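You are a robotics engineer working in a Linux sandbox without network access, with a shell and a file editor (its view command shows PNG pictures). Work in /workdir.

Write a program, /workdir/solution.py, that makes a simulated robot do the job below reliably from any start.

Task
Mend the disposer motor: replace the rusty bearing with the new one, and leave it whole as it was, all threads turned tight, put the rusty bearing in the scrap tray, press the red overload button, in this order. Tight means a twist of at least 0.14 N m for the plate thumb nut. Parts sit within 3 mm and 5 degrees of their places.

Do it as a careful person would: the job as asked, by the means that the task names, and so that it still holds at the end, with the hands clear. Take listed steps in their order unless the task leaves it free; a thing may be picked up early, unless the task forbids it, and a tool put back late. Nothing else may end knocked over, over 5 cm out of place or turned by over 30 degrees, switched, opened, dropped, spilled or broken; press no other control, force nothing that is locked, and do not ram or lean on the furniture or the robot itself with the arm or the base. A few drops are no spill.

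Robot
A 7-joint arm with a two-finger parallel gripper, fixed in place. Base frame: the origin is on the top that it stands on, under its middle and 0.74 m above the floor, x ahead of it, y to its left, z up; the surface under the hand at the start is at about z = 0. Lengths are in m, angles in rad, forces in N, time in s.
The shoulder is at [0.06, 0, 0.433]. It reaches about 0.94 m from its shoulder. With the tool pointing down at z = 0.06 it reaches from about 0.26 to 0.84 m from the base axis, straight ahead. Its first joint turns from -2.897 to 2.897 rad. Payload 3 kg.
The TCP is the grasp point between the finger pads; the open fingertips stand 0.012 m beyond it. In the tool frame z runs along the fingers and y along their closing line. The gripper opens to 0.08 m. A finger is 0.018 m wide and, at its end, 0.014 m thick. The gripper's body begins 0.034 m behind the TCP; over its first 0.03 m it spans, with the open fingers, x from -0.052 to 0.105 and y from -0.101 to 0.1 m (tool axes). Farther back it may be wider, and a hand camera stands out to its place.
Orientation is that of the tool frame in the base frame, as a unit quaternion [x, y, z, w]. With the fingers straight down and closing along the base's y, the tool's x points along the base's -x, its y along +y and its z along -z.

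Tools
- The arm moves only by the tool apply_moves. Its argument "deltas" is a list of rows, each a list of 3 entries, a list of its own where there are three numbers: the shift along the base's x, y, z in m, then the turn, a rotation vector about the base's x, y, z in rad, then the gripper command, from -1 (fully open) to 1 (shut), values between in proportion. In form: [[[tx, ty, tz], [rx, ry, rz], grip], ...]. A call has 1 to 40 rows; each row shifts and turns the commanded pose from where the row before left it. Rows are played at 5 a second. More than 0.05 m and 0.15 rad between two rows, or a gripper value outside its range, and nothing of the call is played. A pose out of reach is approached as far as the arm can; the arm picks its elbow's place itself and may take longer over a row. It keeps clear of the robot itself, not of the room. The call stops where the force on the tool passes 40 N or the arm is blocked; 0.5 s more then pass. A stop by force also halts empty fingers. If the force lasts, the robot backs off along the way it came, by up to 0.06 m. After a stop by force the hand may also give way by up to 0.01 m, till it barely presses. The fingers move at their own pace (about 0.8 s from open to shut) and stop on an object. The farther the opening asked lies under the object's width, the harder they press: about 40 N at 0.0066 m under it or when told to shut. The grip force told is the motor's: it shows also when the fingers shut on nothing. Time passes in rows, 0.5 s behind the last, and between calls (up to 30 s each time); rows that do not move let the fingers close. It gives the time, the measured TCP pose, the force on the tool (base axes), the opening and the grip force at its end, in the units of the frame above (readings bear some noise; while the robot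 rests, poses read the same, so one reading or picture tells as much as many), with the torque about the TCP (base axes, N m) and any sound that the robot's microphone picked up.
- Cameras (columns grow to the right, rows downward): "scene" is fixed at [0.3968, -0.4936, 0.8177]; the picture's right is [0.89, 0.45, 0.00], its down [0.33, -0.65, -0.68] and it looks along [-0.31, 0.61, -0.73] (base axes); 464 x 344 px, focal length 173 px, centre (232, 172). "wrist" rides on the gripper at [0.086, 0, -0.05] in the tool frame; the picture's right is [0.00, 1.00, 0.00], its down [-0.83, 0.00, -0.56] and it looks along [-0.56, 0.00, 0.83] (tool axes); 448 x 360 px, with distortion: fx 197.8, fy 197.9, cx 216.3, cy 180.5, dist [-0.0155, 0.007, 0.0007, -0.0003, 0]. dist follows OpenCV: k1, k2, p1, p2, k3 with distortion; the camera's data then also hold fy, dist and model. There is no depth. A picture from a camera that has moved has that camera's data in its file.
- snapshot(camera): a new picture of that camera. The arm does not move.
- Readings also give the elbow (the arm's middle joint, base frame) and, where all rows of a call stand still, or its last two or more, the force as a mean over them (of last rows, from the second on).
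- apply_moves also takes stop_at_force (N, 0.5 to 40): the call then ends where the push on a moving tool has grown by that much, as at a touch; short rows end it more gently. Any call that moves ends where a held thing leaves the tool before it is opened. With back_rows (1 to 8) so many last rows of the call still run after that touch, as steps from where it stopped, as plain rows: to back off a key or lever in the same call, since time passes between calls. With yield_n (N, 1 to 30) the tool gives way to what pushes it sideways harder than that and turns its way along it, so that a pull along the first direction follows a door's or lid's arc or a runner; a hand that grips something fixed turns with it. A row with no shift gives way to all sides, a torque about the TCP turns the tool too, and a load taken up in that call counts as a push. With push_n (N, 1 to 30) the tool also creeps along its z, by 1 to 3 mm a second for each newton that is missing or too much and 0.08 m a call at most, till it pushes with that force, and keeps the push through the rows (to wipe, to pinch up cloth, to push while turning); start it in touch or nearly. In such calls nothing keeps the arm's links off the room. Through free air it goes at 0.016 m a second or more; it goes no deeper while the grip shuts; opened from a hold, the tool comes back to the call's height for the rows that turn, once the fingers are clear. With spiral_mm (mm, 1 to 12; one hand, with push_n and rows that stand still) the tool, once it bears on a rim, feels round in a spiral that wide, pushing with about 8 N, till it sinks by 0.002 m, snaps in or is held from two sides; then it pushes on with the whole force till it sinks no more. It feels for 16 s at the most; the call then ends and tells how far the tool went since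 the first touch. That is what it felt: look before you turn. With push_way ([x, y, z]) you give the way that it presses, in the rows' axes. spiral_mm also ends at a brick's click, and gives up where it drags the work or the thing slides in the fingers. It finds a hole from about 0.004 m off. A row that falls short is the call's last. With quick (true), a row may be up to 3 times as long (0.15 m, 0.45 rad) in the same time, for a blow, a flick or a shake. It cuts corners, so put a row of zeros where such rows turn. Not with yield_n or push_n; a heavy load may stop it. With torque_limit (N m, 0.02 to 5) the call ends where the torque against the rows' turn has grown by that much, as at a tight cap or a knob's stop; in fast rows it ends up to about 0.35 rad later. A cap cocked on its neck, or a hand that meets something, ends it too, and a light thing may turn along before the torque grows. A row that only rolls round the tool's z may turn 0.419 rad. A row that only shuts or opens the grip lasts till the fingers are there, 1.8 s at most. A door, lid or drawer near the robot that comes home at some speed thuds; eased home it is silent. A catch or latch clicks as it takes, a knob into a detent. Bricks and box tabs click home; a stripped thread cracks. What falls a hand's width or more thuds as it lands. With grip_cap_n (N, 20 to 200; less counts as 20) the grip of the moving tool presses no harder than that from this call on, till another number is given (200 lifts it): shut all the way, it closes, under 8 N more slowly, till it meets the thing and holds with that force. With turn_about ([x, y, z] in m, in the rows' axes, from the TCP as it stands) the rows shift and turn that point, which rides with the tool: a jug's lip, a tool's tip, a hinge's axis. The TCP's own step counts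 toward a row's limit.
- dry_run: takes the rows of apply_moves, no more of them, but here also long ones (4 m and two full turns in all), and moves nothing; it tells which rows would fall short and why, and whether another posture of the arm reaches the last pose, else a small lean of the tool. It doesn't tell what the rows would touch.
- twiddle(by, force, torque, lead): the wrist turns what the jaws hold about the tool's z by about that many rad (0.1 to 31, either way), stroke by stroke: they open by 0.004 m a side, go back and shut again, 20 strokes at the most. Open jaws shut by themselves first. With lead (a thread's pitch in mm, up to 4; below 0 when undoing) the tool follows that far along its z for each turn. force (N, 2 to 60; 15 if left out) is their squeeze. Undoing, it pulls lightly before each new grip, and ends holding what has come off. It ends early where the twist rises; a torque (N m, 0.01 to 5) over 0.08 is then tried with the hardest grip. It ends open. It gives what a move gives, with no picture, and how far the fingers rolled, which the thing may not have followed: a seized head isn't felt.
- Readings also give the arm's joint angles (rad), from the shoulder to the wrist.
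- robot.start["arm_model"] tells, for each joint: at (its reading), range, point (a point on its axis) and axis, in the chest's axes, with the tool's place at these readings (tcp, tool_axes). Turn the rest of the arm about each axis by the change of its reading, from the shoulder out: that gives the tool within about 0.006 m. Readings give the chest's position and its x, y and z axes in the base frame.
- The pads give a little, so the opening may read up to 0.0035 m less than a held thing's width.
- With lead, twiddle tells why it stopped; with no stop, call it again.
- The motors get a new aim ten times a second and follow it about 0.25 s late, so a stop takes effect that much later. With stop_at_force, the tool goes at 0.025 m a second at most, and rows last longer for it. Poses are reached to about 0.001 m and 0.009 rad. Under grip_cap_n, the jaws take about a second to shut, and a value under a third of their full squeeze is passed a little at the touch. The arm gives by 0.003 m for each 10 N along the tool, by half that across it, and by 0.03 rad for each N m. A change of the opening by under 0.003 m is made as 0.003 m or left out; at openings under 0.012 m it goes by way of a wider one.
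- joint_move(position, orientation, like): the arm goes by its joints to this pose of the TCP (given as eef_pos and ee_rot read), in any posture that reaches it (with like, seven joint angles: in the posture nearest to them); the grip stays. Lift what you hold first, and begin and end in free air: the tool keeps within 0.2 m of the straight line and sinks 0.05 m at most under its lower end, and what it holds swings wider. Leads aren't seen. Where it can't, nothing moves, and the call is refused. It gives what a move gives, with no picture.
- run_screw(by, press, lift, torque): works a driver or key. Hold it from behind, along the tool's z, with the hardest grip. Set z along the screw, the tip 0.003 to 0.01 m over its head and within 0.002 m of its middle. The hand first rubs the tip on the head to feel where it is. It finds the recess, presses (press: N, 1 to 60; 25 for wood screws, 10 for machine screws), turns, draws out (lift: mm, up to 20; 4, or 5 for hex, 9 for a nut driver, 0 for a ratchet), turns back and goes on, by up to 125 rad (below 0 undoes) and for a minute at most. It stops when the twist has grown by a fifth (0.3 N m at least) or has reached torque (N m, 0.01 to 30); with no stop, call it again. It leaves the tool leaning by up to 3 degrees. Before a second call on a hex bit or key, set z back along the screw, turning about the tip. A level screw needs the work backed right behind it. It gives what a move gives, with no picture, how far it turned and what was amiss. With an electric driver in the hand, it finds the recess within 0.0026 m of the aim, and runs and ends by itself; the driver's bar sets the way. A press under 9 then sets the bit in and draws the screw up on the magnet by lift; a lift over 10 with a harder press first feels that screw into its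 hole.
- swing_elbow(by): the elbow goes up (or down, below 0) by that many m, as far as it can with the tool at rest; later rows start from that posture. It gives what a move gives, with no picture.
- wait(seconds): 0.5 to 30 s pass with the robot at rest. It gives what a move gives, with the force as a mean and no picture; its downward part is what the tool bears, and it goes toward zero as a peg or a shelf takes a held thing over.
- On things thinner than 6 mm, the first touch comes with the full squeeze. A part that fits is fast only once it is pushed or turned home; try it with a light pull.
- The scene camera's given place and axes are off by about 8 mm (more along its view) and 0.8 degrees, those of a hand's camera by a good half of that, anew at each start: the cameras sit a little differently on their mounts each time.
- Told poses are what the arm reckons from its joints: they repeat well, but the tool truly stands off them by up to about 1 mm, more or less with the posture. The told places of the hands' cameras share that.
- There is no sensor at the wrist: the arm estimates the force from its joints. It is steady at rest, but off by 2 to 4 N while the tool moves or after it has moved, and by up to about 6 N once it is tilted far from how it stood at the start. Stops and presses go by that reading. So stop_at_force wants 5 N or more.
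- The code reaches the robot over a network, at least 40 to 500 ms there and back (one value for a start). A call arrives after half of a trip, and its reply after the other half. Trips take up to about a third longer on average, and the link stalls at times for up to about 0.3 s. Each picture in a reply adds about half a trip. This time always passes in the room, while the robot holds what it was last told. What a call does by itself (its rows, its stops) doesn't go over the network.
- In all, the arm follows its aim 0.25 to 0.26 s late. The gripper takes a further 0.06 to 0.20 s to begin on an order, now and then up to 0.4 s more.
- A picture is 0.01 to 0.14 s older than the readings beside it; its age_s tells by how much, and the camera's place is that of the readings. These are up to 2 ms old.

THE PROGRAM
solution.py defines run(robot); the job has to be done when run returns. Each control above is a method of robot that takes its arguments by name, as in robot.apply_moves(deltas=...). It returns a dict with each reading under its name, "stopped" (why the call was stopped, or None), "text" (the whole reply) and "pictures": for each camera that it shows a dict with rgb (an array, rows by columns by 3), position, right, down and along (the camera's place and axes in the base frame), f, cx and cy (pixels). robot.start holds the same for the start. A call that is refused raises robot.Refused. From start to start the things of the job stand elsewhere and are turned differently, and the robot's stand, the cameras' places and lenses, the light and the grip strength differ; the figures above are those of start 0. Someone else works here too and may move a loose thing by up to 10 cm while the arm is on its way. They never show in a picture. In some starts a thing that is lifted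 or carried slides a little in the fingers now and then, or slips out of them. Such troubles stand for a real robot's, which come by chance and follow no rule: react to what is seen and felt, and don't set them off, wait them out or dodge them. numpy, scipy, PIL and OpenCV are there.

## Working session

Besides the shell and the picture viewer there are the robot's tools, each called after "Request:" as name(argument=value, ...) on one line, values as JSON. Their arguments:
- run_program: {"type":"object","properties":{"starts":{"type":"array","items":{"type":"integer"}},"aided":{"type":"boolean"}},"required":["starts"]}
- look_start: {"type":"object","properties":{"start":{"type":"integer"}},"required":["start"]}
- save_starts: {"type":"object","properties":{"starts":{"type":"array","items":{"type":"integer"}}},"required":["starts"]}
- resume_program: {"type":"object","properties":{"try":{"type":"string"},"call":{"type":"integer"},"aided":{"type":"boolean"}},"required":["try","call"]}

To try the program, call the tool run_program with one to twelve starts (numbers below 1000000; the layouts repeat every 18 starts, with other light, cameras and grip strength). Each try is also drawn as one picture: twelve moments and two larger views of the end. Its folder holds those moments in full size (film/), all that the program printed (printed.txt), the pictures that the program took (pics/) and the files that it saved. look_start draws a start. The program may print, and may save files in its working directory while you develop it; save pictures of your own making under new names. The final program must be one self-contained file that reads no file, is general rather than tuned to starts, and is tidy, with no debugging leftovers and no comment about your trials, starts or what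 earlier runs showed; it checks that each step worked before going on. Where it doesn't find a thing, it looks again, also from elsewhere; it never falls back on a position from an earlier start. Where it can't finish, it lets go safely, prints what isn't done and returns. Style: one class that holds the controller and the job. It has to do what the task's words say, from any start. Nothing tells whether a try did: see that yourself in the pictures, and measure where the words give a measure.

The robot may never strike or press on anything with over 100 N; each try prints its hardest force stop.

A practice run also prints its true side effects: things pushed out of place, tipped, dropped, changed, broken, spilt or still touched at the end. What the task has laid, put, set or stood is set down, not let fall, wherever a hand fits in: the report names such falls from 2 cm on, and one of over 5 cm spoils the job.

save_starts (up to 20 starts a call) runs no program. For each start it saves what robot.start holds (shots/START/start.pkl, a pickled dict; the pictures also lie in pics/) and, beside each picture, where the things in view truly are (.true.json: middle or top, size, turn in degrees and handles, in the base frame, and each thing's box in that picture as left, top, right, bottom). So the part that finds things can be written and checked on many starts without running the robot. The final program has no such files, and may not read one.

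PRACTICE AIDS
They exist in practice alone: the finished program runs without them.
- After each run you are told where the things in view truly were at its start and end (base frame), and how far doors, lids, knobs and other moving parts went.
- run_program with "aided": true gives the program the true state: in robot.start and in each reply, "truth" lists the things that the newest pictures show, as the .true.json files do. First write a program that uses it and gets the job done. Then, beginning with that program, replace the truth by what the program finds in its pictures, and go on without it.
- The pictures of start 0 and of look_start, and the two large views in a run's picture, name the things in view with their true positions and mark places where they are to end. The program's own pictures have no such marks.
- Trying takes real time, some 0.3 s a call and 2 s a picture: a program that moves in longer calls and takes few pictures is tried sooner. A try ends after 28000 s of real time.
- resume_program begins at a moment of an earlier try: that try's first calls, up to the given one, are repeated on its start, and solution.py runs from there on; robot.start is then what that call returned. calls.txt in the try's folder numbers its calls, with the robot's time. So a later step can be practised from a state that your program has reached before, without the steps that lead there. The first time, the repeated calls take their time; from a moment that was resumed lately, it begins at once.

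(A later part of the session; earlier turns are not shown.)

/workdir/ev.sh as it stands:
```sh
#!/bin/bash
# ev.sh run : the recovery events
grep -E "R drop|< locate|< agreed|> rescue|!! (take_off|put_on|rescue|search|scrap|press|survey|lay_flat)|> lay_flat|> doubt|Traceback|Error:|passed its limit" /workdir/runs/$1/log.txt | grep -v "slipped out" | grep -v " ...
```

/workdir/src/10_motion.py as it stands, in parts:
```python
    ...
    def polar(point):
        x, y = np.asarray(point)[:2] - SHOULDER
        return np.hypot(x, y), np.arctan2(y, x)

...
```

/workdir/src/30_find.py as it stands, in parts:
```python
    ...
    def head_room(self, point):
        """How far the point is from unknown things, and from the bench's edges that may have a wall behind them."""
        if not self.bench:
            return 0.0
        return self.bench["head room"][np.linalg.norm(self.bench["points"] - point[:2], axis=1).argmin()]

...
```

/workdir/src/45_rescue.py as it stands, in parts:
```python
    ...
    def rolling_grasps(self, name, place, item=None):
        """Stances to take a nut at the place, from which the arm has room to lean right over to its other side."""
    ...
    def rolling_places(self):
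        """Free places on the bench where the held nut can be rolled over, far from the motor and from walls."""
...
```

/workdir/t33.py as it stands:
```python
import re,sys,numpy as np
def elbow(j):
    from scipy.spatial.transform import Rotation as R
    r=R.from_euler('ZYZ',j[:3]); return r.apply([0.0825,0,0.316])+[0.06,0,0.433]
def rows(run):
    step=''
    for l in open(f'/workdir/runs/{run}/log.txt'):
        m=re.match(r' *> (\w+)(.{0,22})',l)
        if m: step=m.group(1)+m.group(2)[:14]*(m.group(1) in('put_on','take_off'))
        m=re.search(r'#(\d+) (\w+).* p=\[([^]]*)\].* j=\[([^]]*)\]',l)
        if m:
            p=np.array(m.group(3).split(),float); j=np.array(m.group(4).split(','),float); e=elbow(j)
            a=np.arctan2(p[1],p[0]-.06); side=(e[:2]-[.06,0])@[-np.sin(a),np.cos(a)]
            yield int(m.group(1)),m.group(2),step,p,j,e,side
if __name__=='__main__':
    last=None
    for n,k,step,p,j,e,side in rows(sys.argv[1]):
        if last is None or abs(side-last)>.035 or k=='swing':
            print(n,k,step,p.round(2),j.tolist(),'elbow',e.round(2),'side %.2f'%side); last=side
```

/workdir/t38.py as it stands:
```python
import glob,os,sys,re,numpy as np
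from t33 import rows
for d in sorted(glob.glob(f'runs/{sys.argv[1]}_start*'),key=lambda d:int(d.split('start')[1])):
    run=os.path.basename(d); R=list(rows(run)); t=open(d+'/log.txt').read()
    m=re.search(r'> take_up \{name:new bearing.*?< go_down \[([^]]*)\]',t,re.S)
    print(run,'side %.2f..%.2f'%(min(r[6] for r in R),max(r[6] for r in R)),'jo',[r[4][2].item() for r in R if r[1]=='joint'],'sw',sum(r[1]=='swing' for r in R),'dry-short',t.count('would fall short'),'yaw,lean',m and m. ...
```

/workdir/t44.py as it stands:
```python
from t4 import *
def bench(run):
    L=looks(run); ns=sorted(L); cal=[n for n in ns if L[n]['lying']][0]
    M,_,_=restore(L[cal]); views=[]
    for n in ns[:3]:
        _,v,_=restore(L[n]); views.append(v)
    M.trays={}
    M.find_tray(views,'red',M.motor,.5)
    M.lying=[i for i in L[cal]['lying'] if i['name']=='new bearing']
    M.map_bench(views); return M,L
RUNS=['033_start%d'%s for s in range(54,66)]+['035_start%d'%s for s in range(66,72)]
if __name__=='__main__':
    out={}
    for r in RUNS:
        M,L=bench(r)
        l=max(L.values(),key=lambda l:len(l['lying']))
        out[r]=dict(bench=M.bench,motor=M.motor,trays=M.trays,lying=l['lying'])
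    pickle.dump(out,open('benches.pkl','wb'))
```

Request:
run_program(starts=[72,73,75,76,79,80,81,82,84,85,87,88], aided=true)

```text
start 72: the program ran to its end; ended at 1641 s after 927 calls; force stops 0; side effects: none; picture: runs/038_start72/film.png
truly, at the start (base frame, m): jammed disposer motor middle [0.482, 0.182, 0.083], turned -43.0 degrees; new bearing middle [0.244, 0.137, 0.01], turned -11.0 degrees; motor end plate middle [0.482, 0.182, 0.16], turned -43.0 degrees; plate thumb nut middle [0.432, 0.229, 0.16], turned -43.0 degrees; plate thumb nut middle [0.533, 0.135, 0.16], turned -43.0 degrees; jam scrap top [0.708, 0.22, 0.004], turned 19.0 degrees; red overload button middle [0.469, 0.123, 0.153], slid to -0.0 (shut 0.0, open 0.004)
truly, at the end (base frame, m): jammed disposer motor middle [0.483, 0.18, 0.083], turned -43.0 degrees; motor end plate middle [0.483, 0.181, 0.16], turned -43.0 degrees; plate thumb nut middle [0.432, 0.227, 0.16], turned 127.0 degrees; plate thumb nut middle [0.533, 0.133, 0.16], turned 62.0 degrees; rusty bearing middle [0.708, 0.22, 0.01], turned 35.0 degrees; jam scrap top [0.708, 0.22, 0.004], turned 19.0 degrees; red overload button middle [0.469, 0.122, 0.153], slid to -0.0 (shut 0.0, open 0.004); spare bearing tray middle [0.244, 0.137, 0.006], turned -11.0 degrees; scrap tray middle [0.708, 0.22, 0.011], turned 19.0 degrees
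truly, parts that move: red overload button slides from 0 (shut) to 4 (open) mm: -0 at the start, -0 to 4 on the way, -0 at the end
all well

start 73: the program ran to its end; ended at 1360 s after 782 calls; force stops 0; side effects: none; picture: runs/038_start73/film.png
truly, at the start (base frame, m): jammed disposer motor middle [0.46, 0.064, 0.083], turned -6.0 degrees; new bearing middle [0.256, 0.088, 0.01], turned 1.0 degrees; motor end plate middle [0.46, 0.064, 0.16], turned -6.0 degrees; plate thumb nut middle [0.391, 0.071, 0.16], turned -6.0 degrees; plate thumb nut middle [0.528, 0.057, 0.16], turned -6.0 degrees; jam scrap top [0.665, 0.113, 0.004], turned -21.0 degrees; red overload button middle [0.484, 0.009, 0.153], slid to -0.0 (shut 0.0, open 0.004); blue work t-shirt middle [0.402, 0.377, 0.04], its own corners (two of the hem, then the upper outer ends) [[0.392, 0.26, 0.002], [0.383, 0.388, 0.002], [0.506, 0.276, 0.002], [0.331, 0.304, 0.001]], the middle of its top edge [0.426, 0.51, 0.005], 13% lying open
truly, at the end (base frame, m): jammed disposer motor middle [0.459, 0.064, 0.083], turned -6.0 degrees; motor end plate middle [0.459, 0.064, 0.16], turned -6.0 degrees; plate thumb nut middle [0.391, 0.071, 0.16], turned 5.0 degrees; plate thumb nut middle [0.528, 0.056, 0.16], turned -154.0 degrees; rusty bearing middle [0.665, 0.113, 0.01], turned -58.0 degrees; jam scrap top [0.665, 0.113, 0.004], turned -21.0 degrees; red overload button middle [0.484, 0.009, 0.153], slid to -0.0 (shut 0.0, open 0.004); scrap tray middle [0.665, 0.113, 0.011], turned -21.0 degrees; spare bearing tray middle [0.256, 0.088, 0.006], turned 1.0 degrees
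truly, parts that move: red overload button slides from 0 (shut) to 4 (open) mm: -0 at the start, -0 to 4 on the way, -0 at the end
all well

start 75: the program ran to its end; ended at 1669 s after 814 calls; force stops 1, the hardest at 40 N; side effects: none; picture: runs/038_start75/film.png
truly, at the start (base frame, m): jammed disposer motor middle [0.48, 0.222, 0.083], turned -4.0 degrees; new bearing middle [0.219, 0.144, 0.01], turned 2.0 degrees; motor end plate middle [0.48, 0.222, 0.16], turned -4.0 degrees; plate thumb nut middle [0.411, 0.226, 0.16], turned -4.0 degrees; plate thumb nut middle [0.549, 0.217, 0.16], turned -4.0 degrees; jam scrap top [0.713, 0.228, 0.004], turned -20.0 degrees; red overload button middle [0.507, 0.168, 0.153], slid to -0.0 (shut 0.0, open 0.004)
truly, at the end (base frame, m): jammed disposer motor middle [0.48, 0.221, 0.083], turned -4.0 degrees; motor end plate middle [0.481, 0.222, 0.16], turned -4.0 degrees; plate thumb nut middle [0.411, 0.226, 0.16], turned -16.0 degrees; plate thumb nut middle [0.549, 0.217, 0.16], turned -58.0 degrees; rusty bearing middle [0.713, 0.228, 0.01], turned -52.0 degrees; jam scrap top [0.713, 0.228, 0.004], turned -20.0 degrees; red overload button middle [0.506, 0.168, 0.153], slid to -0.0 (shut 0.0, open 0.004); scrap tray middle [0.713, 0.228, 0.011], turned -20.0 degrees; disposer motor leaflet middle [0.735, 0.458, 0.133], turned -6.0 degrees; spare bearing tray middle [0.218, 0.144, 0.006], turned 2.0 degrees; blue work t-shirt middle [0.352, 0.477, 0.04], its own corners (two of the hem, then the upper outer ends) [[0.342, 0.36, 0.002], [0.333, 0.488, 0.002], [0.456, 0.376, 0.002], [0.281, 0.404, 0.001]], the middle of its top edge [0.376, 0.611, 0.005], 13% lying open
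truly, parts that move: red overload button slides from 0 (shut) to 4 (open) mm: -0 at the start, -0 to 4 on the way, -0 at the end
all well

start 76: the program ran to its end; ended at 1737 s after 982 calls; force stops 0; side effects: none; picture: runs/038_start76/film.png
truly, at the start (base frame, m): jammed disposer motor middle [0.183, 0.42, 0.083], turned 59.0 degrees; new bearing middle [-0.057, 0.262, 0.01], turned 17.0 degrees; motor end plate middle [0.183, 0.42, 0.16], turned 59.0 degrees; plate thumb nut middle [0.148, 0.361, 0.16], turned 59.0 degrees; plate thumb nut middle [0.219, 0.479, 0.16], turned 59.0 degrees; jam scrap top [0.348, 0.56, 0.004], turned 64.0 degrees; red overload button middle [0.243, 0.419, 0.153], slid to -0.0 (shut 0.0, open 0.004)
truly, at the end (base frame, m): jammed disposer motor middle [0.184, 0.419, 0.083], turned 59.0 degrees; motor end plate middle [0.183, 0.419, 0.16], turned 59.0 degrees; plate thumb nut middle [0.148, 0.36, 0.16], turned 116.0 degrees; plate thumb nut middle [0.22, 0.478, 0.16], turned -95.0 degrees; rusty bearing middle [0.35, 0.565, 0.01], turned -5.0 degrees; jam scrap top [0.35, 0.565, 0.004], turned 63.0 degrees; red overload button middle [0.244, 0.418, 0.153], slid to -0.0 (shut 0.0, open 0.004); scrap tray middle [0.35, 0.565, 0.011], turned 63.0 degrees
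truly, parts that move: red overload button slides from 0 (shut) to 4 (open) mm: -0 at the start, -0 to 4 on the way, -0 at the end
all well

start 79: the program ran to its end; ended at 1766 s after 895 calls; force stops 0; side effects: none; picture: runs/038_start79/film.png
truly, at the start (base frame, m): jammed disposer motor middle [0.505, 0.115, 0.083], turned -5.0 degrees; new bearing middle [0.284, 0.132, 0.01], turned -34.0 degrees; motor end plate middle [0.505, 0.115, 0.16], turned -5.0 degrees; plate thumb nut middle [0.436, 0.12, 0.16], turned -5.0 degrees; plate thumb nut middle [0.574, 0.109, 0.16], turned -5.0 degrees; jam scrap top [0.779, 0.05, 0.004], turned 31.0 degrees; red overload button middle [0.531, 0.061, 0.153], slid to -0.0 (shut 0.0, open 0.004)
truly, at the end (base frame, m): jammed disposer motor middle [0.505, 0.115, 0.083], turned -5.0 degrees; motor end plate middle [0.506, 0.116, 0.16], turned -5.0 degrees; plate thumb nut middle [0.436, 0.121, 0.16], turned -165.0 degrees; plate thumb nut middle [0.574, 0.109, 0.16], turned 128.0 degrees; rusty bearing middle [0.779, 0.051, 0.01], turned -63.0 degrees; jam scrap top [0.779, 0.05, 0.004], turned 31.0 degrees; red overload button middle [0.531, 0.061, 0.153], slid to -0.0 (shut 0.0, open 0.004); scrap tray middle [0.779, 0.05, 0.011], turned 31.0 degrees; spare bearing tray middle [0.284, 0.132, 0.006], turned -34.0 degrees; disposer motor leaflet middle [0.757, 0.336, 0.133], turned 0.0 degrees; blue work t-shirt middle [0.402, 0.377, 0.04], its own corners (two of the hem, then the upper outer ends) [[0.392, 0.26, 0.002], [0.383, 0.388, 0.002], [0.506, 0.276, 0.002], [0.331, 0.304, 0.001]], the middle of its top edge [0.426, 0.511, 0.005], 13% lying open
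truly, parts that move: red overload button slides from 0 (shut) to 4 (open) mm: -0 at the start, -0 to 4 on the way, -0 at the end
all well

start 80: the program ran to its end; ended at 1593 s after 914 calls; force stops 0; side effects: none; picture: runs/038_start80/film.png
truly, at the start (base frame, m): jammed disposer motor middle [0.523, 0.099, 0.083], turned -55.0 degrees; new bearing middle [0.239, 0.109, 0.01], turned -17.0 degrees; motor end plate middle [0.523, 0.099, 0.16], turned -55.0 degrees; plate thumb nut middle [0.483, 0.155, 0.16], turned -55.0 degrees; plate thumb nut middle [0.563, 0.043, 0.16], turned -55.0 degrees; jam scrap top [0.753, 0.209, 0.004], turned 5.0 degrees; red overload button middle [0.498, 0.044, 0.153], slid to -0.0 (shut 0.0, open 0.004)
truly, at the end (base frame, m): jammed disposer motor middle [0.523, 0.098, 0.083], turned -55.0 degrees; motor end plate middle [0.523, 0.099, 0.16], turned -55.0 degrees; plate thumb nut middle [0.483, 0.155, 0.16], turned -56.0 degrees; plate thumb nut middle [0.562, 0.042, 0.16], turned -128.0 degrees; rusty bearing middle [0.752, 0.21, 0.01], turned -43.0 degrees; jam scrap top [0.753, 0.209, 0.004], turned 5.0 degrees; red overload button middle [0.497, 0.044, 0.153], slid to -0.0 (shut 0.0, open 0.004); spare bearing tray middle [0.239, 0.109, 0.006], turned -17.0 degrees; scrap tray middle [0.753, 0.209, 0.011], turned 5.0 degrees
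truly, parts that move: red overload button slides from 0 (shut) to 4 (open) mm: -0 at the start, -0 to 4 on the way, -0 at the end
all well

start 81: the program ran to its end; ended at 570 s after 285 calls; force stops 0; side effects: jam nut0 on the floor; picture: runs/038_start81/film.png
truly, at the start (base frame, m): jammed disposer motor middle [0.411, -0.142, 0.083], turned -64.0 degrees; new bearing middle [0.3, 0.056, 0.01], turned -16.0 degrees; motor end plate middle [0.411, -0.142, 0.16], turned -64.0 degrees; plate thumb nut middle [0.381, -0.08, 0.16], turned -64.0 degrees; plate thumb nut middle [0.442, -0.203, 0.16], turned -64.0 degrees; jam scrap top [0.627, -0.295, 0.004], turned -14.0 degrees; red overload button middle [0.378, -0.191, 0.153], slid to -0.0 (shut 0.0, open 0.004); spare bearing tray middle [0.3, 0.056, 0.006], turned -16.0 degrees; blue work t-shirt middle [0.551, 0.124, 0.04], its own corners (two of the hem, then the upper outer ends) [[0.461, 0.048, 0.002], [0.545, 0.145, 0.002], [0.553, -0.021, 0.002], [0.449, 0.122, 0.001]], the middle of its top edge [0.662, 0.202, 0.005], 13% lying open
truly, at the end (base frame, m): jammed disposer motor middle [0.411, -0.142, 0.083], turned -64.0 degrees; new bearing middle [0.3, 0.056, 0.01], turned -16.0 degrees; motor end plate middle [0.411, -0.142, 0.16], turned -64.0 degrees; plate thumb nut middle [0.442, -0.203, 0.16], turned -64.0 degrees; jam scrap top [0.627, -0.295, 0.004], turned -14.0 degrees; red overload button middle [0.378, -0.191, 0.153], slid to -0.0 (shut 0.0, open 0.004); scrap tray middle [0.627, -0.295, 0.011], turned -14.0 degrees; disposer motor leaflet middle [0.818, -0.159, 0.133], turned -49.0 degrees; blue work t-shirt middle [0.551, 0.124, 0.04],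 its own corners (two of the hem, then the upper outer ends) [[0.461, 0.048, 0.002], [0.545, 0.145, 0.002], [0.553, -0.021, 0.002], [0.449, 0.122, 0.001]], the middle of its top edge [0.662, 0.202, 0.005], 13% lying open; spare bearing tray middle [0.3, 0.056, 0.006], turned -16.0 degrees
truly, parts that move: red overload button slides from 0 (shut) to 4 (open) mm: -0 at the start, -0 to -0 on the way, -0 at the end
EXC Enough()

start 82: the program ran to its end; ended at 1721 s after 952 calls; force stops 1, the hardest at 40 N; side effects: none; picture: runs/038_start82/film.png
truly, at the start (base frame, m): jammed disposer motor middle [0.399, 0.15, 0.083], turned -6.0 degrees; new bearing middle [0.204, 0.156, 0.01], turned -4.0 degrees; motor end plate middle [0.399, 0.15, 0.16], turned -6.0 degrees; plate thumb nut middle [0.33, 0.157, 0.16], turned -6.0 degrees; plate thumb nut middle [0.467, 0.143, 0.16], turned -6.0 degrees; jam scrap top [0.629, 0.212, 0.004], turned -47.0 degrees; red overload button middle [0.423, 0.095, 0.153], slid to -0.0 (shut 0.0, open 0.004); grinding chamber leaflet middle [0.565, 0.528, 0.813], turned 0.0 degrees; blue work t-shirt middle [0.352, 0.427, 0.04], its own corners (two of the hem, then the upper outer ends) [[0.342, 0.31, 0.002], [0.333, 0.438, 0.002], [0.456, 0.326, 0.002], [0.281, 0.354, 0.001]], the middle of its top edge [0.376, 0.56, 0.005], 13% lying open
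truly, at the end (base frame, m): jammed disposer motor middle [0.402, 0.146, 0.083], turned -8.0 degrees; motor end plate middle [0.402, 0.147, 0.16], turned -7.0 degrees; plate thumb nut middle [0.333, 0.155, 0.16], turned -166.0 degrees; plate thumb nut middle [0.47, 0.137, 0.16], turned -159.0 degrees; rusty bearing middle [0.63, 0.212, 0.01], turned -52.0 degrees; jam scrap top [0.629, 0.212, 0.004], turned -47.0 degrees; red overload button middle [0.424, 0.091, 0.153], slid to -0.0 (shut 0.0, open 0.004); scrap tray middle [0.629, 0.212, 0.011], turned -47.0 degrees; spare bearing tray middle [0.204, 0.156, 0.006], turned -4.0 degrees; blue work t-shirt middle [0.352, 0.427, 0.04], its own corners (two of the hem, then the upper outer ends) [[0.342, 0.31, 0.002], [0.333, 0.438, 0.002], [0.456, 0.326, 0.002], [0.281, 0.354, 0.001]], the middle of its top edge [0.376, 0.56, 0.005], 13% lying open
truly, parts that move: red overload button slides from 0 (shut) to 4 (open) mm: -0 at the start, -0 to 4 on the way, -0 at the end
all well

start 84: the program ran to its end; ended at 1326 s after 761 calls; force stops 0; side effects: none; picture: runs/038_start84/film.png
truly, at the start (base frame, m): jammed disposer motor middle [0.493, 0.15, 0.083], turned -37.0 degrees; new bearing middle [0.204, 0.082, 0.01], turned -17.0 degrees; motor end plate middle [0.493, 0.15, 0.16], turned -37.0 degrees; plate thumb nut middle [0.438, 0.191, 0.16], turned -37.0 degrees; plate thumb nut middle [0.548, 0.108, 0.16], turned -37.0 degrees; jam scrap top [0.77, 0.13, 0.004], turned 36.0 degrees; red overload button middle [0.486, 0.09, 0.153], slid to -0.0 (shut 0.0, open 0.004); grinding chamber leaflet middle [0.565, 0.528, 0.813], turned 0.0 degrees
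truly, at the end (base frame, m): jammed disposer motor middle [0.493, 0.15, 0.083], turned -37.0 degrees; motor end plate middle [0.493, 0.15, 0.16], turned -37.0 degrees; plate thumb nut middle [0.438, 0.192, 0.16], turned 167.0 degrees; plate thumb nut middle [0.548, 0.108, 0.16], turned -13.0 degrees; rusty bearing middle [0.77, 0.13, 0.01], turned -56.0 degrees; jam scrap top [0.77, 0.13, 0.004], turned 36.0 degrees; red overload button middle [0.485, 0.09, 0.153], slid to -0.0 (shut 0.0, open 0.004); spare bearing tray middle [0.204, 0.082, 0.006], turned -17.0 degrees; scrap tray middle [0.77, 0.13, 0.011], turned 36.0 degrees
truly, parts that move: red overload button slides from 0 (shut) to 4 (open) mm: -0 at the start, -0 to 4 on the way, -0 at the end
all well

start 85: the program ran to its end; ended at 1750 s after 868 calls; force stops 0; side effects: none; picture: runs/038_start85/film.png
truly, at the start (base frame, m): jammed disposer motor middle [0.407, 0.146, 0.083], turned 2.0 degrees; new bearing middle [0.198, 0.175, 0.01], turned 3.0 degrees; motor end plate middle [0.407, 0.146, 0.16], turned 2.0 degrees; plate thumb nut middle [0.338, 0.143, 0.16], turned 2.0 degrees; plate thumb nut middle [0.475, 0.148, 0.16], turned 2.0 degrees; jam scrap top [0.65, 0.17, 0.004], turned 8.0 degrees; red overload button middle [0.438, 0.095, 0.153], slid to -0.0 (shut 0.0, open 0.004)
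truly, at the end (base frame, m): jammed disposer motor middle [0.406, 0.144, 0.083], turned 2.0 degrees; motor end plate middle [0.406, 0.143, 0.16], turned 1.0 degrees; plate thumb nut middle [0.337, 0.142, 0.16], turned -89.0 degrees; plate thumb nut middle [0.475, 0.146, 0.16], turned -85.0 degrees; rusty bearing middle [0.651, 0.169, 0.01], turned -51.0 degrees; jam scrap top [0.651, 0.17, 0.004], turned 8.0 degrees; red overload button middle [0.438, 0.093, 0.153], slid to -0.0 (shut 0.0, open 0.004); scrap tray middle [0.651, 0.17, 0.011], turned 8.0 degrees; spare bearing tray middle [0.198, 0.175, 0.006], turned 3.0 degrees
truly, parts that move: red overload button slides from 0 (shut) to 4 (open) mm: -0 at the start, -0 to 4 on the way, -0 at the end
all well

start 87: the program ran to its end; ended at 1544 s after 895 calls; force stops 0; side effects: none; picture: runs/038_start87/film.png
truly, at the start (base frame, m): jammed disposer motor middle [0.563, 0.109, 0.083], turned 44.0 degrees; new bearing middle [0.299, 0.119, 0.01], turned 27.0 degrees; motor end plate middle [0.563, 0.109, 0.16], turned 44.0 degrees; plate thumb nut middle [0.514, 0.061, 0.16], turned 44.0 degrees; plate thumb nut middle [0.613, 0.157, 0.16], turned 44.0 degrees; jam scrap top [0.793, 0.153, 0.004], turned 19.0 degrees
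truly, at the end (base frame, m): jammed disposer motor middle [0.564, 0.108, 0.083], turned 44.0 degrees; motor end plate middle [0.565, 0.109, 0.16], turned 44.0 degrees; plate thumb nut middle [0.514, 0.06, 0.16], turned -4.0 degrees; plate thumb nut middle [0.613, 0.156, 0.16], turned -150.0 degrees; rusty bearing middle [0.794, 0.153, 0.01], turned 123.0 degrees; jam scrap top [0.793, 0.153, 0.004], turned 19.0 degrees; red overload button middle [0.622, 0.092, 0.153], slid to -0.0 (shut 0.0, open 0.004); scrap tray middle [0.793, 0.153, 0.011], turned 19.0 degrees; disposer motor leaflet middle [0.789, 0.379, 0.133], turned -2.0 degrees
truly, parts that move: red overload button slides from 0 (shut) to 4 (open) mm: -0 at the start, -0 to 4 on the way, -0 at the end
all well

start 88: the program ran to its end; ended at 1087 s after 575 calls; force stops 0; side effects: none; picture: runs/038_start88/film.png
truly, at the start (base frame, m): jammed disposer motor middle [0.173, 0.391, 0.083], turned 48.0 degrees; new bearing middle [-0.028, 0.307, 0.01], turned 62.0 degrees; motor end plate middle [0.173, 0.391, 0.16], turned 48.0 degrees; plate thumb nut middle [0.127, 0.34, 0.16], turned 48.0 degrees; plate thumb nut middle [0.219, 0.442, 0.16], turned 48.0 degrees; jam scrap top [0.326, 0.572, 0.004], turned 31.0 degrees; red overload button middle [0.232, 0.378, 0.153], slid to -0.0 (shut 0.0, open 0.004); blue work t-shirt middle [-0.124, 0.551, 0.04], its own corners (two of the hem, then the upper outer ends) [[-0.048, 0.461, 0.002], [-0.145, 0.545, 0.002], [0.02, 0.553, 0.002], [-0.122, 0.449, 0.001]], the middle of its top edge [-0.202, 0.662, 0.005], 13% lying open
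truly, at the end (base frame, m): jammed disposer motor middle [0.173, 0.391, 0.083], turned 48.0 degrees; new bearing middle [0.049, 0.291, 0.006], turned -85.0 degrees; bronze collar middle [0.429, 0.319, 0.006], turned -57.0 degrees; motor end plate middle [0.485, 0.45, 0.01], turned 104.0 degrees; plate thumb nut middle [0.367, 0.31, 0.006], turned 25.0 degrees; plate thumb nut middle [0.334, 0.254, 0.006], turned -72.0 degrees; rusty bearing middle [0.461, 0.543, 0.008], turned -18.0 degrees; jam scrap top [0.326, 0.572, 0.004], turned 31.0 degrees; red overload button middle [0.232, 0.378, 0.153], slid to -0.0 (shut 0.0, open 0.004); scrap tray middle [0.326, 0.572, 0.011], turned 31.0 degrees; spare bearing tray middle [-0.028, 0.307, 0.006], turned 62.0 degrees; disposer motor leaflet middle [0.152, 0.787, 0.133], turned 38.0 degrees; blue work t-shirt middle [-0.124, 0.551, 0.04], its own corners (two of the hem, then the upper outer ends) [[-0.048, 0.461, 0.002], [-0.145, 0.545, 0.002], [0.02, 0.553, 0.002], [-0.122, 0.449, 0.001]], the middle of its top edge [-0.202, 0.662, 0.005], 13% lying open
truly, parts that move: red overload button slides from 0 (shut) to 4 (open) mm: -0 at the start, -0 to -0 on the way, -0 at the end
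EXC Enough()
```

```bash
cd /workdir; python3 t38.py 038 | cut -c1-250; ./ev.sh 038_start88 900 | tail -2; ./ev.sh 038_start81 600; for s in 75 82; do grep -B3 "passed its limit" runs/038_start$s/log.txt | cut -c1-260; done
```

```text
038_start72 side -0.20..0.06 jo [] sw 0 dry-short 0 yaw,lean ['0.7000', '0.2500'] !! ["the near nut slipped out of the fingers')", "the far nut slipped out of the fingers')", "the collar slipped out of the fingers')"] 
038_start73 side -0.14..0.09 jo [] sw 0 dry-short 0 yaw,lean ['1.3000', '0.4000'] !! ["the near nut slipped out of the fingers')", "the far nut slipped out of the fingers')", "the collar slipped out of the fingers')"] 
038_start75 side -0.21..0.10 jo [-0.0] sw 1 dry-short 0 yaw,lean ['0.2000', '0.4000'] !! ["the near nut slipped out of the fingers')", "the far nut slipped out of the fingers')", "the collar slipped out of the fingers')"] 
038_start76 side -0.25..0.14 jo [0.1] sw 1 dry-short 8 yaw,lean ['4.7000', '-0.2500'] !! ["the near nut slipped out of the fingers')", "the far nut slipped out of the fingers')", "the collar slipped out of the fingers')"] 
038_start79 side -0.23..0.20 jo [0.1] sw 1 dry-short 6 yaw,lean ['2.4000', '-0.1200'] !! ["the near nut slipped out of the fingers')", "the far nut slipped out of the fingers')", "the plate slipped out of the fingers')"] 
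038_start80 side -0.14..0.04 jo [] sw 0 dry-short 0 yaw,lean ['-0.4832', '0.4000'] !! ["the near nut slipped out of the fingers')", "the far nut slipped out of the fingers')", "the collar slipped out of the fingers')"] LEANT
038_start81 side -0.09..0.06 jo [] sw 0 dry-short 0 yaw,lean None !! ["the near nut slipped out of the fingers')"] 
038_start82 side -0.11..0.16 jo [-0.0] sw 1 dry-short 16 yaw,lean ['3.6000', '-0.2500'] !! ["the near nut slipped out of the fingers')", "the far nut slipped out of the fingers')", "the collar slipped out of the fingers')"] 
038_start84 side -0.17..0.06 jo [0.0] sw 1 dry-short 0 yaw,lean ['0.4000', '0.5500'] !! ["the near nut slipped out of the fingers')", "the far nut slipped out of the fingers')", "the collar slipped out of the fingers')"] 
038_start85 side -0.16..0.06 jo [0.1, -0.0] sw 2 dry-short 65 yaw,lean ['3.4000', '-0.2500'] !! ["the near nut slipped out of the fingers')", "the far nut slipped out of the fingers')", "the collar slipped out of the fingers')"] 
038_start87 side -0.15..0.05 jo [0.0] sw 1 dry-short 0 yaw,lean ['2.0000', '-0.1200'] !! ["the near nut slipped out of the fingers')", "the far nut slipped out of the fingers')", "the collar slipped out of the fingers')"] 
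038_start88 side -0.17..0.15 jo [0.1, 0.0] sw 2 dry-short 0 yaw,lean ['4.3000', '0.0000'] !! ["the near nut slipped out of the fingers')", "the far nut slipped out of the fingers')", "the collar slipped out of the fingers')"] 
 drop new bearing 0.11 A2.89 !! put_on ('the hand finds no way down to the place') A2.74 RESC !! rescue ('the new bearing could not be lifted') A1.81 L0.31,z0.008,a0.96 A0.95 L0.19,z0.003,a0.99 A2.14 L0.45,z0.010,a0.97 A2.75 RESC !! rescue ('the new bearing could not be lifted') A1.66 L0.31,z0.009,a0.97 A0.95 L0.14,z0.004,a0.99 A2.14 L0.37,z0.009,a0.99 A2.75 L0.13,z0.019,a0.18 L0.15,z0.103,a0.49 L0.27,z0.008,a0.97 L0.19,z0.034,a0.27 A0.86 L0.31,z0.007,a0.98 A0.84 L0.30,z0.007,a0.98 RESC !! rescue ('the new bearing could not be lifted') A2.90 L0.31,z0.007,a0.97 A0.96 L0.18,z0.164,a0.42 A2.84 L0.13,z0.017,a0.42 A2.14 L0.47,z0.024,a0.94 L0.16,z0.149,a0.14 L0.27,z0.019,a0.22 L0.21,z0.033,a0.23 A1.89 L0.30,z0.006,a0.98 A2.93 L0.30,z0.007,a0.98 RESC !! rescue ('the new bearing could not be lifted') L0.31,z0.009,a0.97 A0.95 L0.14,z0.009,a0.96 !! search Enough() Traceback (most recent call last)

A2.74 
 drop near nut 0.09 L0.21,z0.179,a0.94 A1.15 L0.32,z0.175,a0.98 L0.29,z0.173,a0.93 A0.43 L0.14,z0.022,a0.98 A0.55 L0.34,z0.177,a0.92 L0.14,z0.023,a0.96 A0.34 L0.17,z0.013,a0.77 L0.12,z0.185,a0.92 L0.12,z0.185,a0.84 RESC !! rescue ('the near nut could not be lifted') L0.22,z0.179,a0.93 L0.26,z0.176,a0.99 A1.21 L0.32,z0.175,a0.99 A0.40 L0.38,z0.174,a0.99 A0.35 L0.13,z0.021,a1.00 A1.17 L0.19,z0.023,a0.97 A0.72 L0.22,z0.025,a0.92 L0.12,z0.186,a0.92 L0.12,z0.182,a0.95 RESC !! rescue ('the near nut could not be lifted') L0.21,z0.179,a0.94 L0.26,z0.176,a0.98 A0.74 L0.32,z0.174,a0.99 A0.37 L0.30,z0.17

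 #209 dry every row is in reach
 #210 apply t=450 n=9  p=[0.4242 0.0134 0.0396] f=[-0.3,-0.1,1.7] tz=-0.12 gap=0.0206 j=[-0.1,0.7,0.0,2.7,-0.3,-0.3,-0.7]
 < go_down [0.4239 0.0138 0.0302 0.9000 -0.1000]
 #211 apply t=453 n=15 {'stop_at_force': 7} p=[0.4240 0.0138 0.0135] f=[-0.5,-0.6,-0.5] tz=-0.04 gap=0.0206 j=[-0.1,0.8,0.0,2.6,-0.2,-0.3,-0.7] stopped in row 11: the force on the tool passed its limit at 40 N (the readings are from after the stop); the comman
 #938 apply t=1699 n=3  p=[0.4265 0.1039 0.1749] f=[0.1,1.2,0.3] tz=-0.05 gap=0.0 j=[0.1,0.1,0.1,2.8,-0.1,0.2,0.4]
 #939 apply t=1700 n=2  p=[0.4270 0.1043 0.1746] f=[-0.9,0.6,-1.2] tz=0.00 gap=0.0 j=[0.1,0.1,0.1,2.8,-0.1,0.2,0.4]
 #940 apply t=1703 n=12 {'stop_at_force': 15} p=[0.4272 0.1040 0.1672] f=[-1.0,-0.2,6.0] tz=-0.08 gap=0.0 j=[0.1,0.2,0.1,2.8,-0.1,0.2,0.4] heard: click
 #941 apply t=1704 n=3  p=[0.4269 0.1041 0.1688] f=[-0.4,0.1,2.0] tz=-0.08 gap=0.0 j=[0.1,0.2,0.1,2.8,-0.1,0.2,0.4] heard: click, click, click, click stopped in row 2: the force on the tool passed its limit at 40 N (the readings are from after the stop); the c
 !! press_button RuntimeError('the arm was stopped on its way: stopped in row 2: the force on the tool passed its limit at 40 N (the readings are from after the stop); the commanded pose is now the measured one')
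```

```bash
cd /workdir && F="s/\('(disposer motor|new bearing|otor end plate|jam scrap|scrap tray|e bearing tray|late thumb nut|rusty bearing)'[^)]*\)//g"; awk '/> press_button/{c++} c>=1' runs/038_start82/log.txt | sed -E "$F" | cut -c1-300; echo; grep -B6 -A2 leant runs/038_start80/log.txt | sed -E "$F" | cut -c1-260
```

```text
> press_button
 #935 apply t=1696 n=7  p=[0.4008 0.1507 0.2147] f=[0.4,0.0,0.5] tz=-0.01 gap=0.0491 j=[0.2,-0.0,0.2,2.8,0.0,0.4,0.5]
 #936 snap       ('verload button', [0.425, 0.096, 0.153], None)  
 fit (view936) d= [-0.5, 0.4, 0.0, -0.8, 0.0, 0.0] 0.68
 #937 apply t=1698 n=4  p=[0.4012 0.1508 0.2147] f=[0.4,0.1,0.5] tz=-0.03 gap=0.0 j=[0.2,-0.0,0.2,2.8,0.0,0.4,0.5]
 #938 apply t=1699 n=3  p=[0.4265 0.1039 0.1749] f=[0.1,1.2,0.3] tz=-0.05 gap=0.0 j=[0.1,0.1,0.1,2.8,-0.1,0.2,0.4]
 #939 apply t=1700 n=2  p=[0.4270 0.1043 0.1746] f=[-0.9,0.6,-1.2] tz=0.00 gap=0.0 j=[0.1,0.1,0.1,2.8,-0.1,0.2,0.4]
 #940 apply t=1703 n=12 {'stop_at_force': 15} p=[0.4272 0.1040 0.1672] f=[-1.0,-0.2,6.0] tz=-0.08 gap=0.0 j=[0.1,0.2,0.1,2.8,-0.1,0.2,0.4] heard: click
 #941 apply t=1704 n=3  p=[0.4269 0.1041 0.1688] f=[-0.4,0.1,2.0] tz=-0.08 gap=0.0 j=[0.1,0.2,0.1,2.8,-0.1,0.2,0.4] heard: click, click, click, click stopped in row 2: the force on the tool passed its limit at 40 N (the readings are from after the stop); the commanded pose is now the measured one
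 !! press_button RuntimeError('the arm was stopped on its way: stopped in row 2: the force on the tool passed its limit at 40 N (the readings are from after the stop); the commanded pose is now the measured one')
#942 apply t=1706 n=3  p=[0.4270 0.1043 0.1693] f=[-0.1,2.3,2.0] tz=-0.07 gap=0.0138 j=[0.1,0.2,0.1,2.8,-0.1,0.2,0.4]
#943 apply t=1707 n=3  p=[0.4265 0.1044 0.2150] f=[-0.5,1.4,-1.2] tz=0.00 gap=0.014 j=[0.1,-0.0,0.2,2.8,0.0,0.4,0.4]
> press_button
 #944 apply t=1708 n=3  p=[0.4007 0.1512 0.2147] f=[-0.4,-0.3,0.3] tz=-0.04 gap=0.014 j=[0.2,-0.0,0.3,2.8,0.0,0.4,0.5]
 #945 snap       ('verload button', [0.425, 0.093, 0.153], None)  
 fit (view945) d= [1.2, -2.9, -0.1, -15.3, 0.0, 0.0] 0.67
 #946 apply t=1710 n=4  p=[0.4008 0.1512 0.2146] f=[-0.4,-0.2,0.3] tz=-0.05 gap=0.0 j=[0.2,-0.0,0.3,2.8,0.0,0.4,0.5]
 #947 apply t=1712 n=3  p=[0.4272 0.1007 0.1752] f=[-1.6,3.1,0.1] tz=0.04 gap=0.0 j=[0.1,0.1,0.2,2.8,-0.1,0.2,0.4]
 #948 apply t=1715 n=12 {'stop_at_force': 15} p=[0.4269 0.1007 0.1670] f=[-2.1,0.5,6.9] tz=-0.06 gap=0.0 j=[0.1,0.2,0.1,2.8,-0.1,0.2,0.4] heard: click
 #949 apply t=1716 n=3  p=[0.4268 0.1005 0.2149] f=[0.7,1.6,-2.9] tz=-0.03 gap=0.0 j=[0.1,-0.0,0.2,2.8,0.0,0.4,0.4]
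R step press None
#950 apply t=1717 n=3  p=[0.4268 0.1005 0.2148] f=[0.7,1.6,-2.9] tz=-0.04 gap=0.014 j=[0.1,-0.0,0.2,2.8,0.0,0.4,0.4]
#951 apply t=1719 n=3  p=[0.4268 0.1005 0.2148] f=[0.7,1.6,-2.9] tz=-0.02 gap=0.0796 j=[0.1,-0.0,0.2,2.8,0.0,0.4,0.4]
#952 apply t=1721 n=4  p=[0.4268 0.1010 0.3303] f=[0.4,0.8,-0.7] tz=0.07 gap=0.0796 j=[0.1,-0.4,0.2,2.7,0.1,0.8,0.3]
mount [-0.0006 0.0089 -0.0059 0.0111 0.0060 -0.0079]

  #709 apply t=1236 n=2  p=[0.0324 0.4835 0.0352] f=[-0.6,-0.5,-1.8] tz=0.07 gap=0.0203 j=[1.1,0.8,0.3,2.2,-1.0,0.3,-0.1]
  #710 apply t=1238 n=11 {'stop_at_force': 7} p=[0.0325 0.4834 0.0154] f=[-1.0,-2.7,-0.3] tz=-0.01 gap=0.0203 j=[1.2,0.8,0.3,2.2,-1.0,0.3,-0.1] stopped in row 9: the force on the tool changed by as much as was asked; the commanded pose now lies on the row's li
  #711 apply t=1240 n=3  p=[0.0326 0.4834 0.0154] f=[-1.2,-2.3,-1.5] tz=0.00 gap=0.0353 j=[1.2,0.8,0.3,2.2,-1.0,0.3,-0.1]
  #712 apply t=1242 n=9  p=[0.0334 0.4841 0.2146] f=[-1.9,-0.7,1.0] tz=0.04 gap=0.0353 j=[0.7,0.3,0.8,2.4,-0.5,0.5,-0.5]
 #713 dry every row is in reach
 #714 dry every row is in reach
 #715 apply t=1245 n=15  p=[0.0334 0.4841 0.2159] f=[-0.8,1.4,-0.9] tz=0.26 gap=0.0353 j=[1.0,0.5,0.6,2.0,-0.1,1.2,0.4] the wrist leant on something, up to 28 N stopped in row 12: the arm was blocked (hand on something outside); the commanded pose is now the m
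 !! go_down RuntimeError('the arm was stopped on its way: stopped in row 12: the arm was blocked (hand on something outside); the commanded pose is now the measured one')
 !! put_on RuntimeError('the arm was stopped on its way: stopped in row 12: the arm was blocked (hand on something outside); the commanded pose is now the measured one')
> search {name:far nut,pose:[0.0328 0.4834 0.0000 1.6976 0.0000 0.0000],lost:True,misses:(([0.0328 0.4834 0.0060],1.284))}
 #716 apply t=1247 n=3  p=[0.0335 0.4838 0.2158] f=[-1.1,1.7,-0.9] tz=0.33 gap=0.0796 j=[1.0,0.5,0.6,2.0,-0.1,1.2,0.4] the wrist leant on something, up to 17 N
 #717 apply t=1248 n=4  p=[0.0341 0.4839 0.2160] f=[-0.6,1.2,-0.3] tz=0.33 gap=0.0796 j=[1.0,0.5,0.6,2.0,-0.1,1.2,0.4] the wrist leant on something, up to 35 N hardest press of base, trunk or arm so far: 35 N stopped in row 2: the arm was blocked (hand on some
 #718 snap     
 #719 apply t=1249 n=4  p=[0.0352 0.4829 0.2160] f=[-0.5,0.7,0.5] tz=0.34 gap=0.0796 j=[1.0,0.5,0.6,2.0,-0.1,1.2,0.4] the wrist leant on something, up to 39 N hardest press of base, trunk or arm so far: 37 N stopped in row 2: the arm was blocked (hand on somet
 #720 snap     
 #721 apply t=1250 n=4  p=[0.0379 0.4811 0.2171] f=[-0.6,0.9,-1.9] tz=0.31 gap=0.0796 j=[1.0,0.5,0.6,2.0,-0.2,1.2,0.4] the wrist leant on something, up to 35 N hardest press of base, trunk or arm so far: 37 N stopped in row 2: the arm was blocked (hand on some
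 #722 snap     
 sightings view718 ((0.9136,[0.0326 0.4831 -0.0004 0.0000 0.0000 0.0000]))
 sightings view720 ((0.8519,[0.0328 0.4831 -0.0002 0.0000 0.0000 0.0000]))
 sightings view722 ((0.9383,[0.0327 0.4836 -0.0001 0.0000 0.0000 0.0000]))
 < agreed_sighting (2.704,[0.0327 0.4836 -0.0001 0.0000 0.0000 0.0000])
< search ([0.0327 0.4836 0.0060],[0.0000 0.0000 1.0000])
> rescue {name:far nut,pose:[0.0327 0.4836 0.0000 0.0000 0.0000 0.0000],lost:True,misses:(([0.0328 0.4834 0.0060],1.284))} [0.0327 0.4836 0.0060] [0.0000 0.0000 1.0000]
 #723 apply t=1254 n=3  p=[0.0377 0.4810 0.2170] f=[-0.7,1.1,-1.9] tz=0.27 gap=0.0358 j=[1.0,0.5,0.6,2.0,-0.2,1.2,0.4] the wrist leant on something, up to 5 N hardest press of base, trunk or arm so far: 37 N
 #724 dry every row is in reach
 #725 apply t=1257 n=11  p=[0.0323 0.4836 0.2146] f=[0.2,-2.5,0.9] tz=0.06 gap=0.0358 j=[0.7,0.3,0.8,2.4,-0.5,0.5,-0.5] hardest press of base, trunk or arm so far: 37 N
```

```bash
cd /workdir && F="s/\('(disposer motor|otor end plate|jam scrap|scrap tray|e bearing tray|late thumb nut|rusty bearing|bronze collar|verload button)'[^)]*\)//g; s/ tz=[^ ]*//; s/t=[0-9]+ //"; awk '/R drop new bearing/{c++} c>=1' runs/038_start88/log.txt | grep -v "sightings" | sed -E "$F" | cut -c1-220 | head -70
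```

```text
 R drop new bearing 0.11
 #355 apply n=6  p=[0.0712 0.3489 0.2145] f=[-1.1,1.8,0.9] gap=0.0 j=[-0.4,0.2,1.8,2.9,-0.6,0.4,-1.7]
 !! put_on RuntimeError('the new bearing slipped out of the fingers')
#356 apply n=3  p=[0.0712 0.3489 0.2145] f=[-1.0,1.6,1.1] gap=0.014 j=[-0.4,0.2,1.8,2.9,-0.6,0.4,-1.7]
> search {name:new bearing,pose:[0.0712 0.3489 0.2145 0.0000 0.0000 0.0000],lost:True,misses:()}
 #357 apply n=3  p=[0.0711 0.3489 0.2144] f=[-1.0,1.7,1.1] gap=0.0797 j=[-0.4,0.2,1.8,2.9,-0.6,0.4,-1.7]
 #358 apply n=14  p=[-0.0667 0.3476 0.2900] f=[0.5,0.4,1.7] gap=0.0797 j=[-0.4,-0.0,2.3,2.4,0.0,1.3,-0.0]
 #359 snap  ('new bearing', [0.049, 0.291, 0.006], -85.0, 180)     
 #360 apply n=4  p=[0.0050 0.4098 0.2901] f=[0.4,-1.4,0.0] gap=0.0797 j=[-0.6,-0.2,2.3,2.2,0.1,1.3,-0.1]
 #361 snap  ('new bearing', [0.049, 0.291, 0.006], -85.0, 180)       
 #362 apply n=4  p=[0.0278 0.3259 0.2897] f=[-0.1,0.5,0.0] gap=0.0797 j=[-0.6,0.1,2.2,2.5,-0.1,1.3,0.1]
 #363 snap  ('new bearing', [0.049, 0.291, 0.006], -85.0, 180)        
 < agreed_sighting (2.893,[0.0479 0.2926 0.0004 0.0000 0.0000 0.0000])
< search ([0.0479 0.2926 0.0055],[0.0000 0.0000 1.0000])
#364 swing n=0 {'by': 0.2} p=[0.0277 0.3262 0.2897] f=[0.0,0.5,0.2] gap=0.0797 j=[-0.6,0.1,2.2,2.5,-0.1,1.3,0.1] out of reach, approached as far as the arm can: row 1
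#365 apply n=7  p=[0.1980 0.4803 0.2901] f=[-0.3,1.2,0.5] gap=0.0797 j=[-0.8,-0.1,2.1,2.4,0.2,0.7,-0.5]
#366 joint n=0 {'position': [np.float64(0.19837829199029072),np.float64(0.4804700285198337),0.29],'orientation': [-0.7407817738584714,0.67174575809535,4.535980141112378e-17,4.113256462461413e-17],'like': [np.float64(1.29
> put_on bearing new bearing
 > take_up {name:new bearing,pose:[0.0479 0.2926 0.0000 0.0000 0.0000 0.0000],lost:False,misses:()}
  #367 apply n=3  p=[0.1981 0.4808 0.2901] f=[1.1,1.2,1.0] gap=0.0486 j=[1.2,0.1,0.0,2.4,-0.0,0.7,-0.4]
  !! go_down RuntimeError('the hand finds no way down to the place')
  !! take_up RuntimeError('the hand finds no way down to the place')
 !! put_on RuntimeError('the hand finds no way down to the place')
> search {name:new bearing,pose:[0.0479 0.2926 0.0000 0.0000 0.0000 0.0000],lost:True,misses:(([0.0479 0.2926 0.0055],1.673))}
 #368 apply n=3  p=[0.1981 0.4808 0.2901] f=[1.0,1.0,0.9] gap=0.0797 j=[1.2,0.1,0.0,2.4,-0.0,0.7,-0.4]
 #369 apply n=9  p=[-0.0383 0.3034 0.2899] f=[-0.6,2.8,0.8] gap=0.0797 j=[1.5,-0.1,0.4,2.6,0.0,1.3,-0.0]
 #370 snap  ('new bearing', [0.049, 0.291, 0.006], -85.0, 180)      
 #371 apply n=4  p=[0.0350 0.3652 0.2900] f=[-0.4,-0.4,-0.5] gap=0.0797 j=[1.4,0.0,0.3,2.4,-0.0,1.3,0.0]
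 #372 snap  ('new bearing', [0.049, 0.291, 0.006], -85.0, 180)        
 #373 apply n=3  p=[0.0585 0.2989 0.2894] f=[0.3,2.7,0.5] gap=0.0797 j=[1.4,-0.2,0.1,2.6,0.0,1.3,-0.0]
 #374 snap  ('new bearing', [0.049, 0.291, 0.006], -85.0, 180)        
 < agreed_sighting (2.744,[0.0479 0.2929 0.0013 0.0000 0.0000 0.0000])
< search ([0.0479 0.2929 0.0055],[0.0000 0.0000 1.0000])
> rescue {name:new bearing,pose:[0.0479 0.2929 0.0000 0.0000 0.0000 0.0000],lost:True,misses:(([0.0479 0.2926 0.0055],1.673))} [0.0479 0.2929 0.0055] [0.0000 0.0000 1.0000]
 #375 apply n=3  p=[0.0584 0.2990 0.2893] f=[0.2,2.7,0.4] gap=0.0486 j=[1.4,-0.2,0.1,2.6,0.0,1.3,-0.0]
 #376 dry every row is in reach
 #377 apply n=10  p=[0.0192 0.3115 0.2155] f=[0.5,3.2,1.4] gap=0.0486 j=[1.6,0.1,0.4,2.7,-0.6,1.0,-0.3]
 #378 dry every row is in reach
 #379 apply n=7 {'stop_at_force': 15} p=[0.0210 0.3043 0.0502] f=[-1.1,1.6,1.4] gap=0.0486 j=[1.7,0.6,0.2,2.5,-1.0,0.8,0.0]
 < go_down [0.0202 0.3050 0.0499 2.7307 0.7000]
 #380 apply n=3  p=[0.0211 0.3043 0.0503] f=[-1.3,1.6,1.2] gap=0.0486 j=[1.7,0.6,0.2,2.5,-1.0,0.8,0.0]
 #381 apply n=2  p=[0.0203 0.3049 0.0501] f=[-0.9,1.5,1.2] gap=0.0486 j=[1.7,0.6,0.2,2.5,-1.0,0.8,0.0]
 #382 apply n=17 {'stop_at_force': 8} p=[0.0292 0.3018 0.0381] f=[-1.5,0.3,0.1] gap=0.0486 j=[1.7,0.7,0.2,2.5,-1.0,0.8,0.1]
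 #383 apply n=4  p=[0.0292 0.3018 0.0380] f=[-1.6,0.3,0.1] gap=0.0 j=[1.7,0.7,0.2,2.5,-1.0,0.8,0.1]
 #384 apply n=3  p=[0.0292 0.3017 0.0380] f=[-1.6,0.3,0.2] gap=0.02 j=[1.7,0.7,0.2,2.5,-1.0,0.8,0.1]
 #385 apply n=3  p=[0.0028 0.3128 0.0730] f=[-0.8,0.4,-0.3] gap=0.02 j=[1.6,0.6,0.2,2.5,-0.9,0.9,-0.0]
 !! rescue RuntimeError('the new bearing could not be lifted')
#386 apply n=9  p=[0.0020 0.3197 0.2372] f=[-1.0,1.6,-0.6] gap=0.02 j=[1.6,0.0,0.4,2.6,-0.5,1.1,-0.4]
> search {name:new bearing,pose:[0.0479 0.2929 0.0000 0.0000 0.0000 0.0000],lost:True,misses:(([0.0479 0.2926 0.0055],1.673),([0.0479 0.2929 0.0055],2.731))}
 #387 apply n=3  p=[0.0020 0.3198 0.2371] f=[-0.9,1.9,-0.5] gap=0.0795 j=[1.6,0.0,0.4,2.6,-0.5,1.1,-0.4]
 #388 apply n=8  p=[-0.0568 0.3130 0.3128] f=[0.5,0.3,-2.0] gap=0.0795 j=[1.5,-0.1,0.4,2.5,0.1,1.3,-0.0]
 #389 snap  ('new bearing', [0.049, 0.291, 0.006], -85.0, 180)       
 #390 apply n=4  p=[0.0170 0.3746 0.3125] f=[-0.9,0.8,0.7] gap=0.0795 j=[1.4,0.0,0.3,2.3,0.0,1.4,0.0]
 #391 snap  ('new bearing', [0.049, 0.291, 0.006], -85.0, 180)        
 #392 apply n=3  p=[0.0401 0.3077 0.3125] f=[-1.9,0.4,-0.3] gap=0.0795 j=[1.4,-0.2,0.2,2.6,0.1,1.3,0.0]
 #393 snap  ('new bearing', [0.049, 0.291, 0.006], -85.0, 180)        
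 < agreed_sighting (1.817,[0.0478 0.2929 0.0009 0.0000 0.0000 0.0000])
 < locate (0.3179,[0.0280 0.3333 0.0086],[-0.1878 -0.1554 0.9698])
 #394 apply n=6  p=[0.1139 0.4312 0.2373] f=[-0.8,0.2,-0.7] gap=0.0795 j=[1.3,0.3,0.1,2.2,-0.0,1.2,0.1]
 #395 snap  ('new bearing', [0.049, 0.291, 0.006], -85.0, 180)         
 #396 apply n=4  p=[0.1815 0.4904 0.2370] f=[0.4,-0.1,1.0] gap=0.0795 j=[1.2,0.5,0.1,1.9,-0.0,1.3,0.0]
 #397 snap  ('new bearing', [0.049, 0.291, 0.006], -85.0, 180)         
 #398 apply n=4  p=[0.2060 0.4050 0.2374] f=[-1.4,2.0,0.0] gap=0.0795 j=[1.2,0.3,0.0,2.2,0.0,1.2,0.0]
 #399 snap  ('new bearing', [0.049, 0.291, 0.006], -85.0, 180)         
 < agreed_sighting (0.9522,[0.0484 0.2927 0.0009 0.0000 0.0000 0.0000])
 < locate (0.1928,[0.0476 0.2919 0.0039],[0.0001 -0.0188 0.9998])
 #400 apply n=5  p=[0.1712 0.2781 0.3124] f=[-0.3,1.0,-0.1] gap=0.0795 j=[1.2,-0.2,0.0,2.6,0.0,1.3,0.0]
 #401 snap  ('new bearing', [0.049, 0.291, 0.006], -85.0, 180)      
 #402 apply n=3  p=[0.2193 0.2977 0.3124] f=[0.1,0.9,1.0] gap=0.0795 j=[1.1,-0.1,-0.0,2.5,0.0,1.3,0.0]
 #403 snap  ('new bearing', [0.049, 0.291, 0.006], -85.0, 180)        
```

```bash
cd /workdir && sed -n '/#69[0-9] /,/#709 /p' runs/038_start80/log.txt | grep -E "dry|set_down|go_down" | cut -c1-150 | tail -12; grep -c "0.8000\]" runs/038_*/log.txt | tr '\n' ' '; cat > t47.py <<'E'
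from t44 import *
M,L=bench('038_start80'); n=max(k for k in L if k<709); l=L[n]; M.lying=l['lying']; M.held=l['held']; M.motor=l['motor']; M.reachable=lambda p:True
print([(i['name'],i['pose'][:2].round(3)) for i in M.lying])
for p in M.rolling_places():
    print(p.round(3),round(M.polar(p)[0],2),round(np.linalg.norm(p[:2]-M.motor[:2]),2),round(M.head_room(p),2),[round(s[3]-M.polar(p)[1],1) for s in M.rolling_grasps('near nut',p)])
E
python3 t47.py | sed 's/np.float64//g'
```

```text
  #690 dry every row is in reach
  < go_down [0.5552 -0.1077 0.0142 0.8000 0.0000]
 > set_down
  #702 dry every row is in reach
  #703 dry every row is in reach
  #706 dry every row is in reach
  < go_down [0.0335 0.4843 0.0150 2.5000 0.0000]
runs/038_start72/log.txt:0 runs/038_start73/log.txt:0 runs/038_start75/log.txt:0 runs/038_start76/log.txt:2 runs/038_start79/log.txt:1 runs/038_start80/log.txt:0 runs/038_start81/log.txt:0 runs/038_start82/log.txt:0 runs/038_start84/log.txt:0 runs/038_start85/log.txt:0 runs/038_start87/log.txt:0 runs/038_start88/log.txt:0 [('rusty bearing', array([ 0.642, -0.133]))]
[0.034 0.484 0.   ] 0.48 0.62 0.22 [(-0.9), (-0.7), (-1.1), (-0.5)]
[-0.006  0.476  0.   ] 0.48 0.65 0.21 [(-0.9), (-0.7), (-1.1), (-0.5)]
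[0.066 0.492 0.   ] 0.49 0.6 0.2 [(-0.9), (-0.7), (-1.1), (-0.5)]
[ 0.722 -0.108  0.   ] 0.67 0.29 0.41 [(0.9), (0.7), (1.1), (0.5)]
[-0.038  0.468  0.   ] 0.48 0.67 0.2 [(-0.9), (-0.7), (-1.1), (-0.5)]
[0.066 0.46  0.   ] 0.46 0.58 0.19 [(-0.9), (-0.7), (-1.1), (-0.5)]
[0.098 0.5   0.   ] 0.5 0.58 0.17 [(-0.9), (-0.7), (-1.1), (-0.5)]
[0.018 0.452 0.   ] 0.45 0.61 0.18 [(-0.9), (-0.7), (-1.1), (-0.5)]
```

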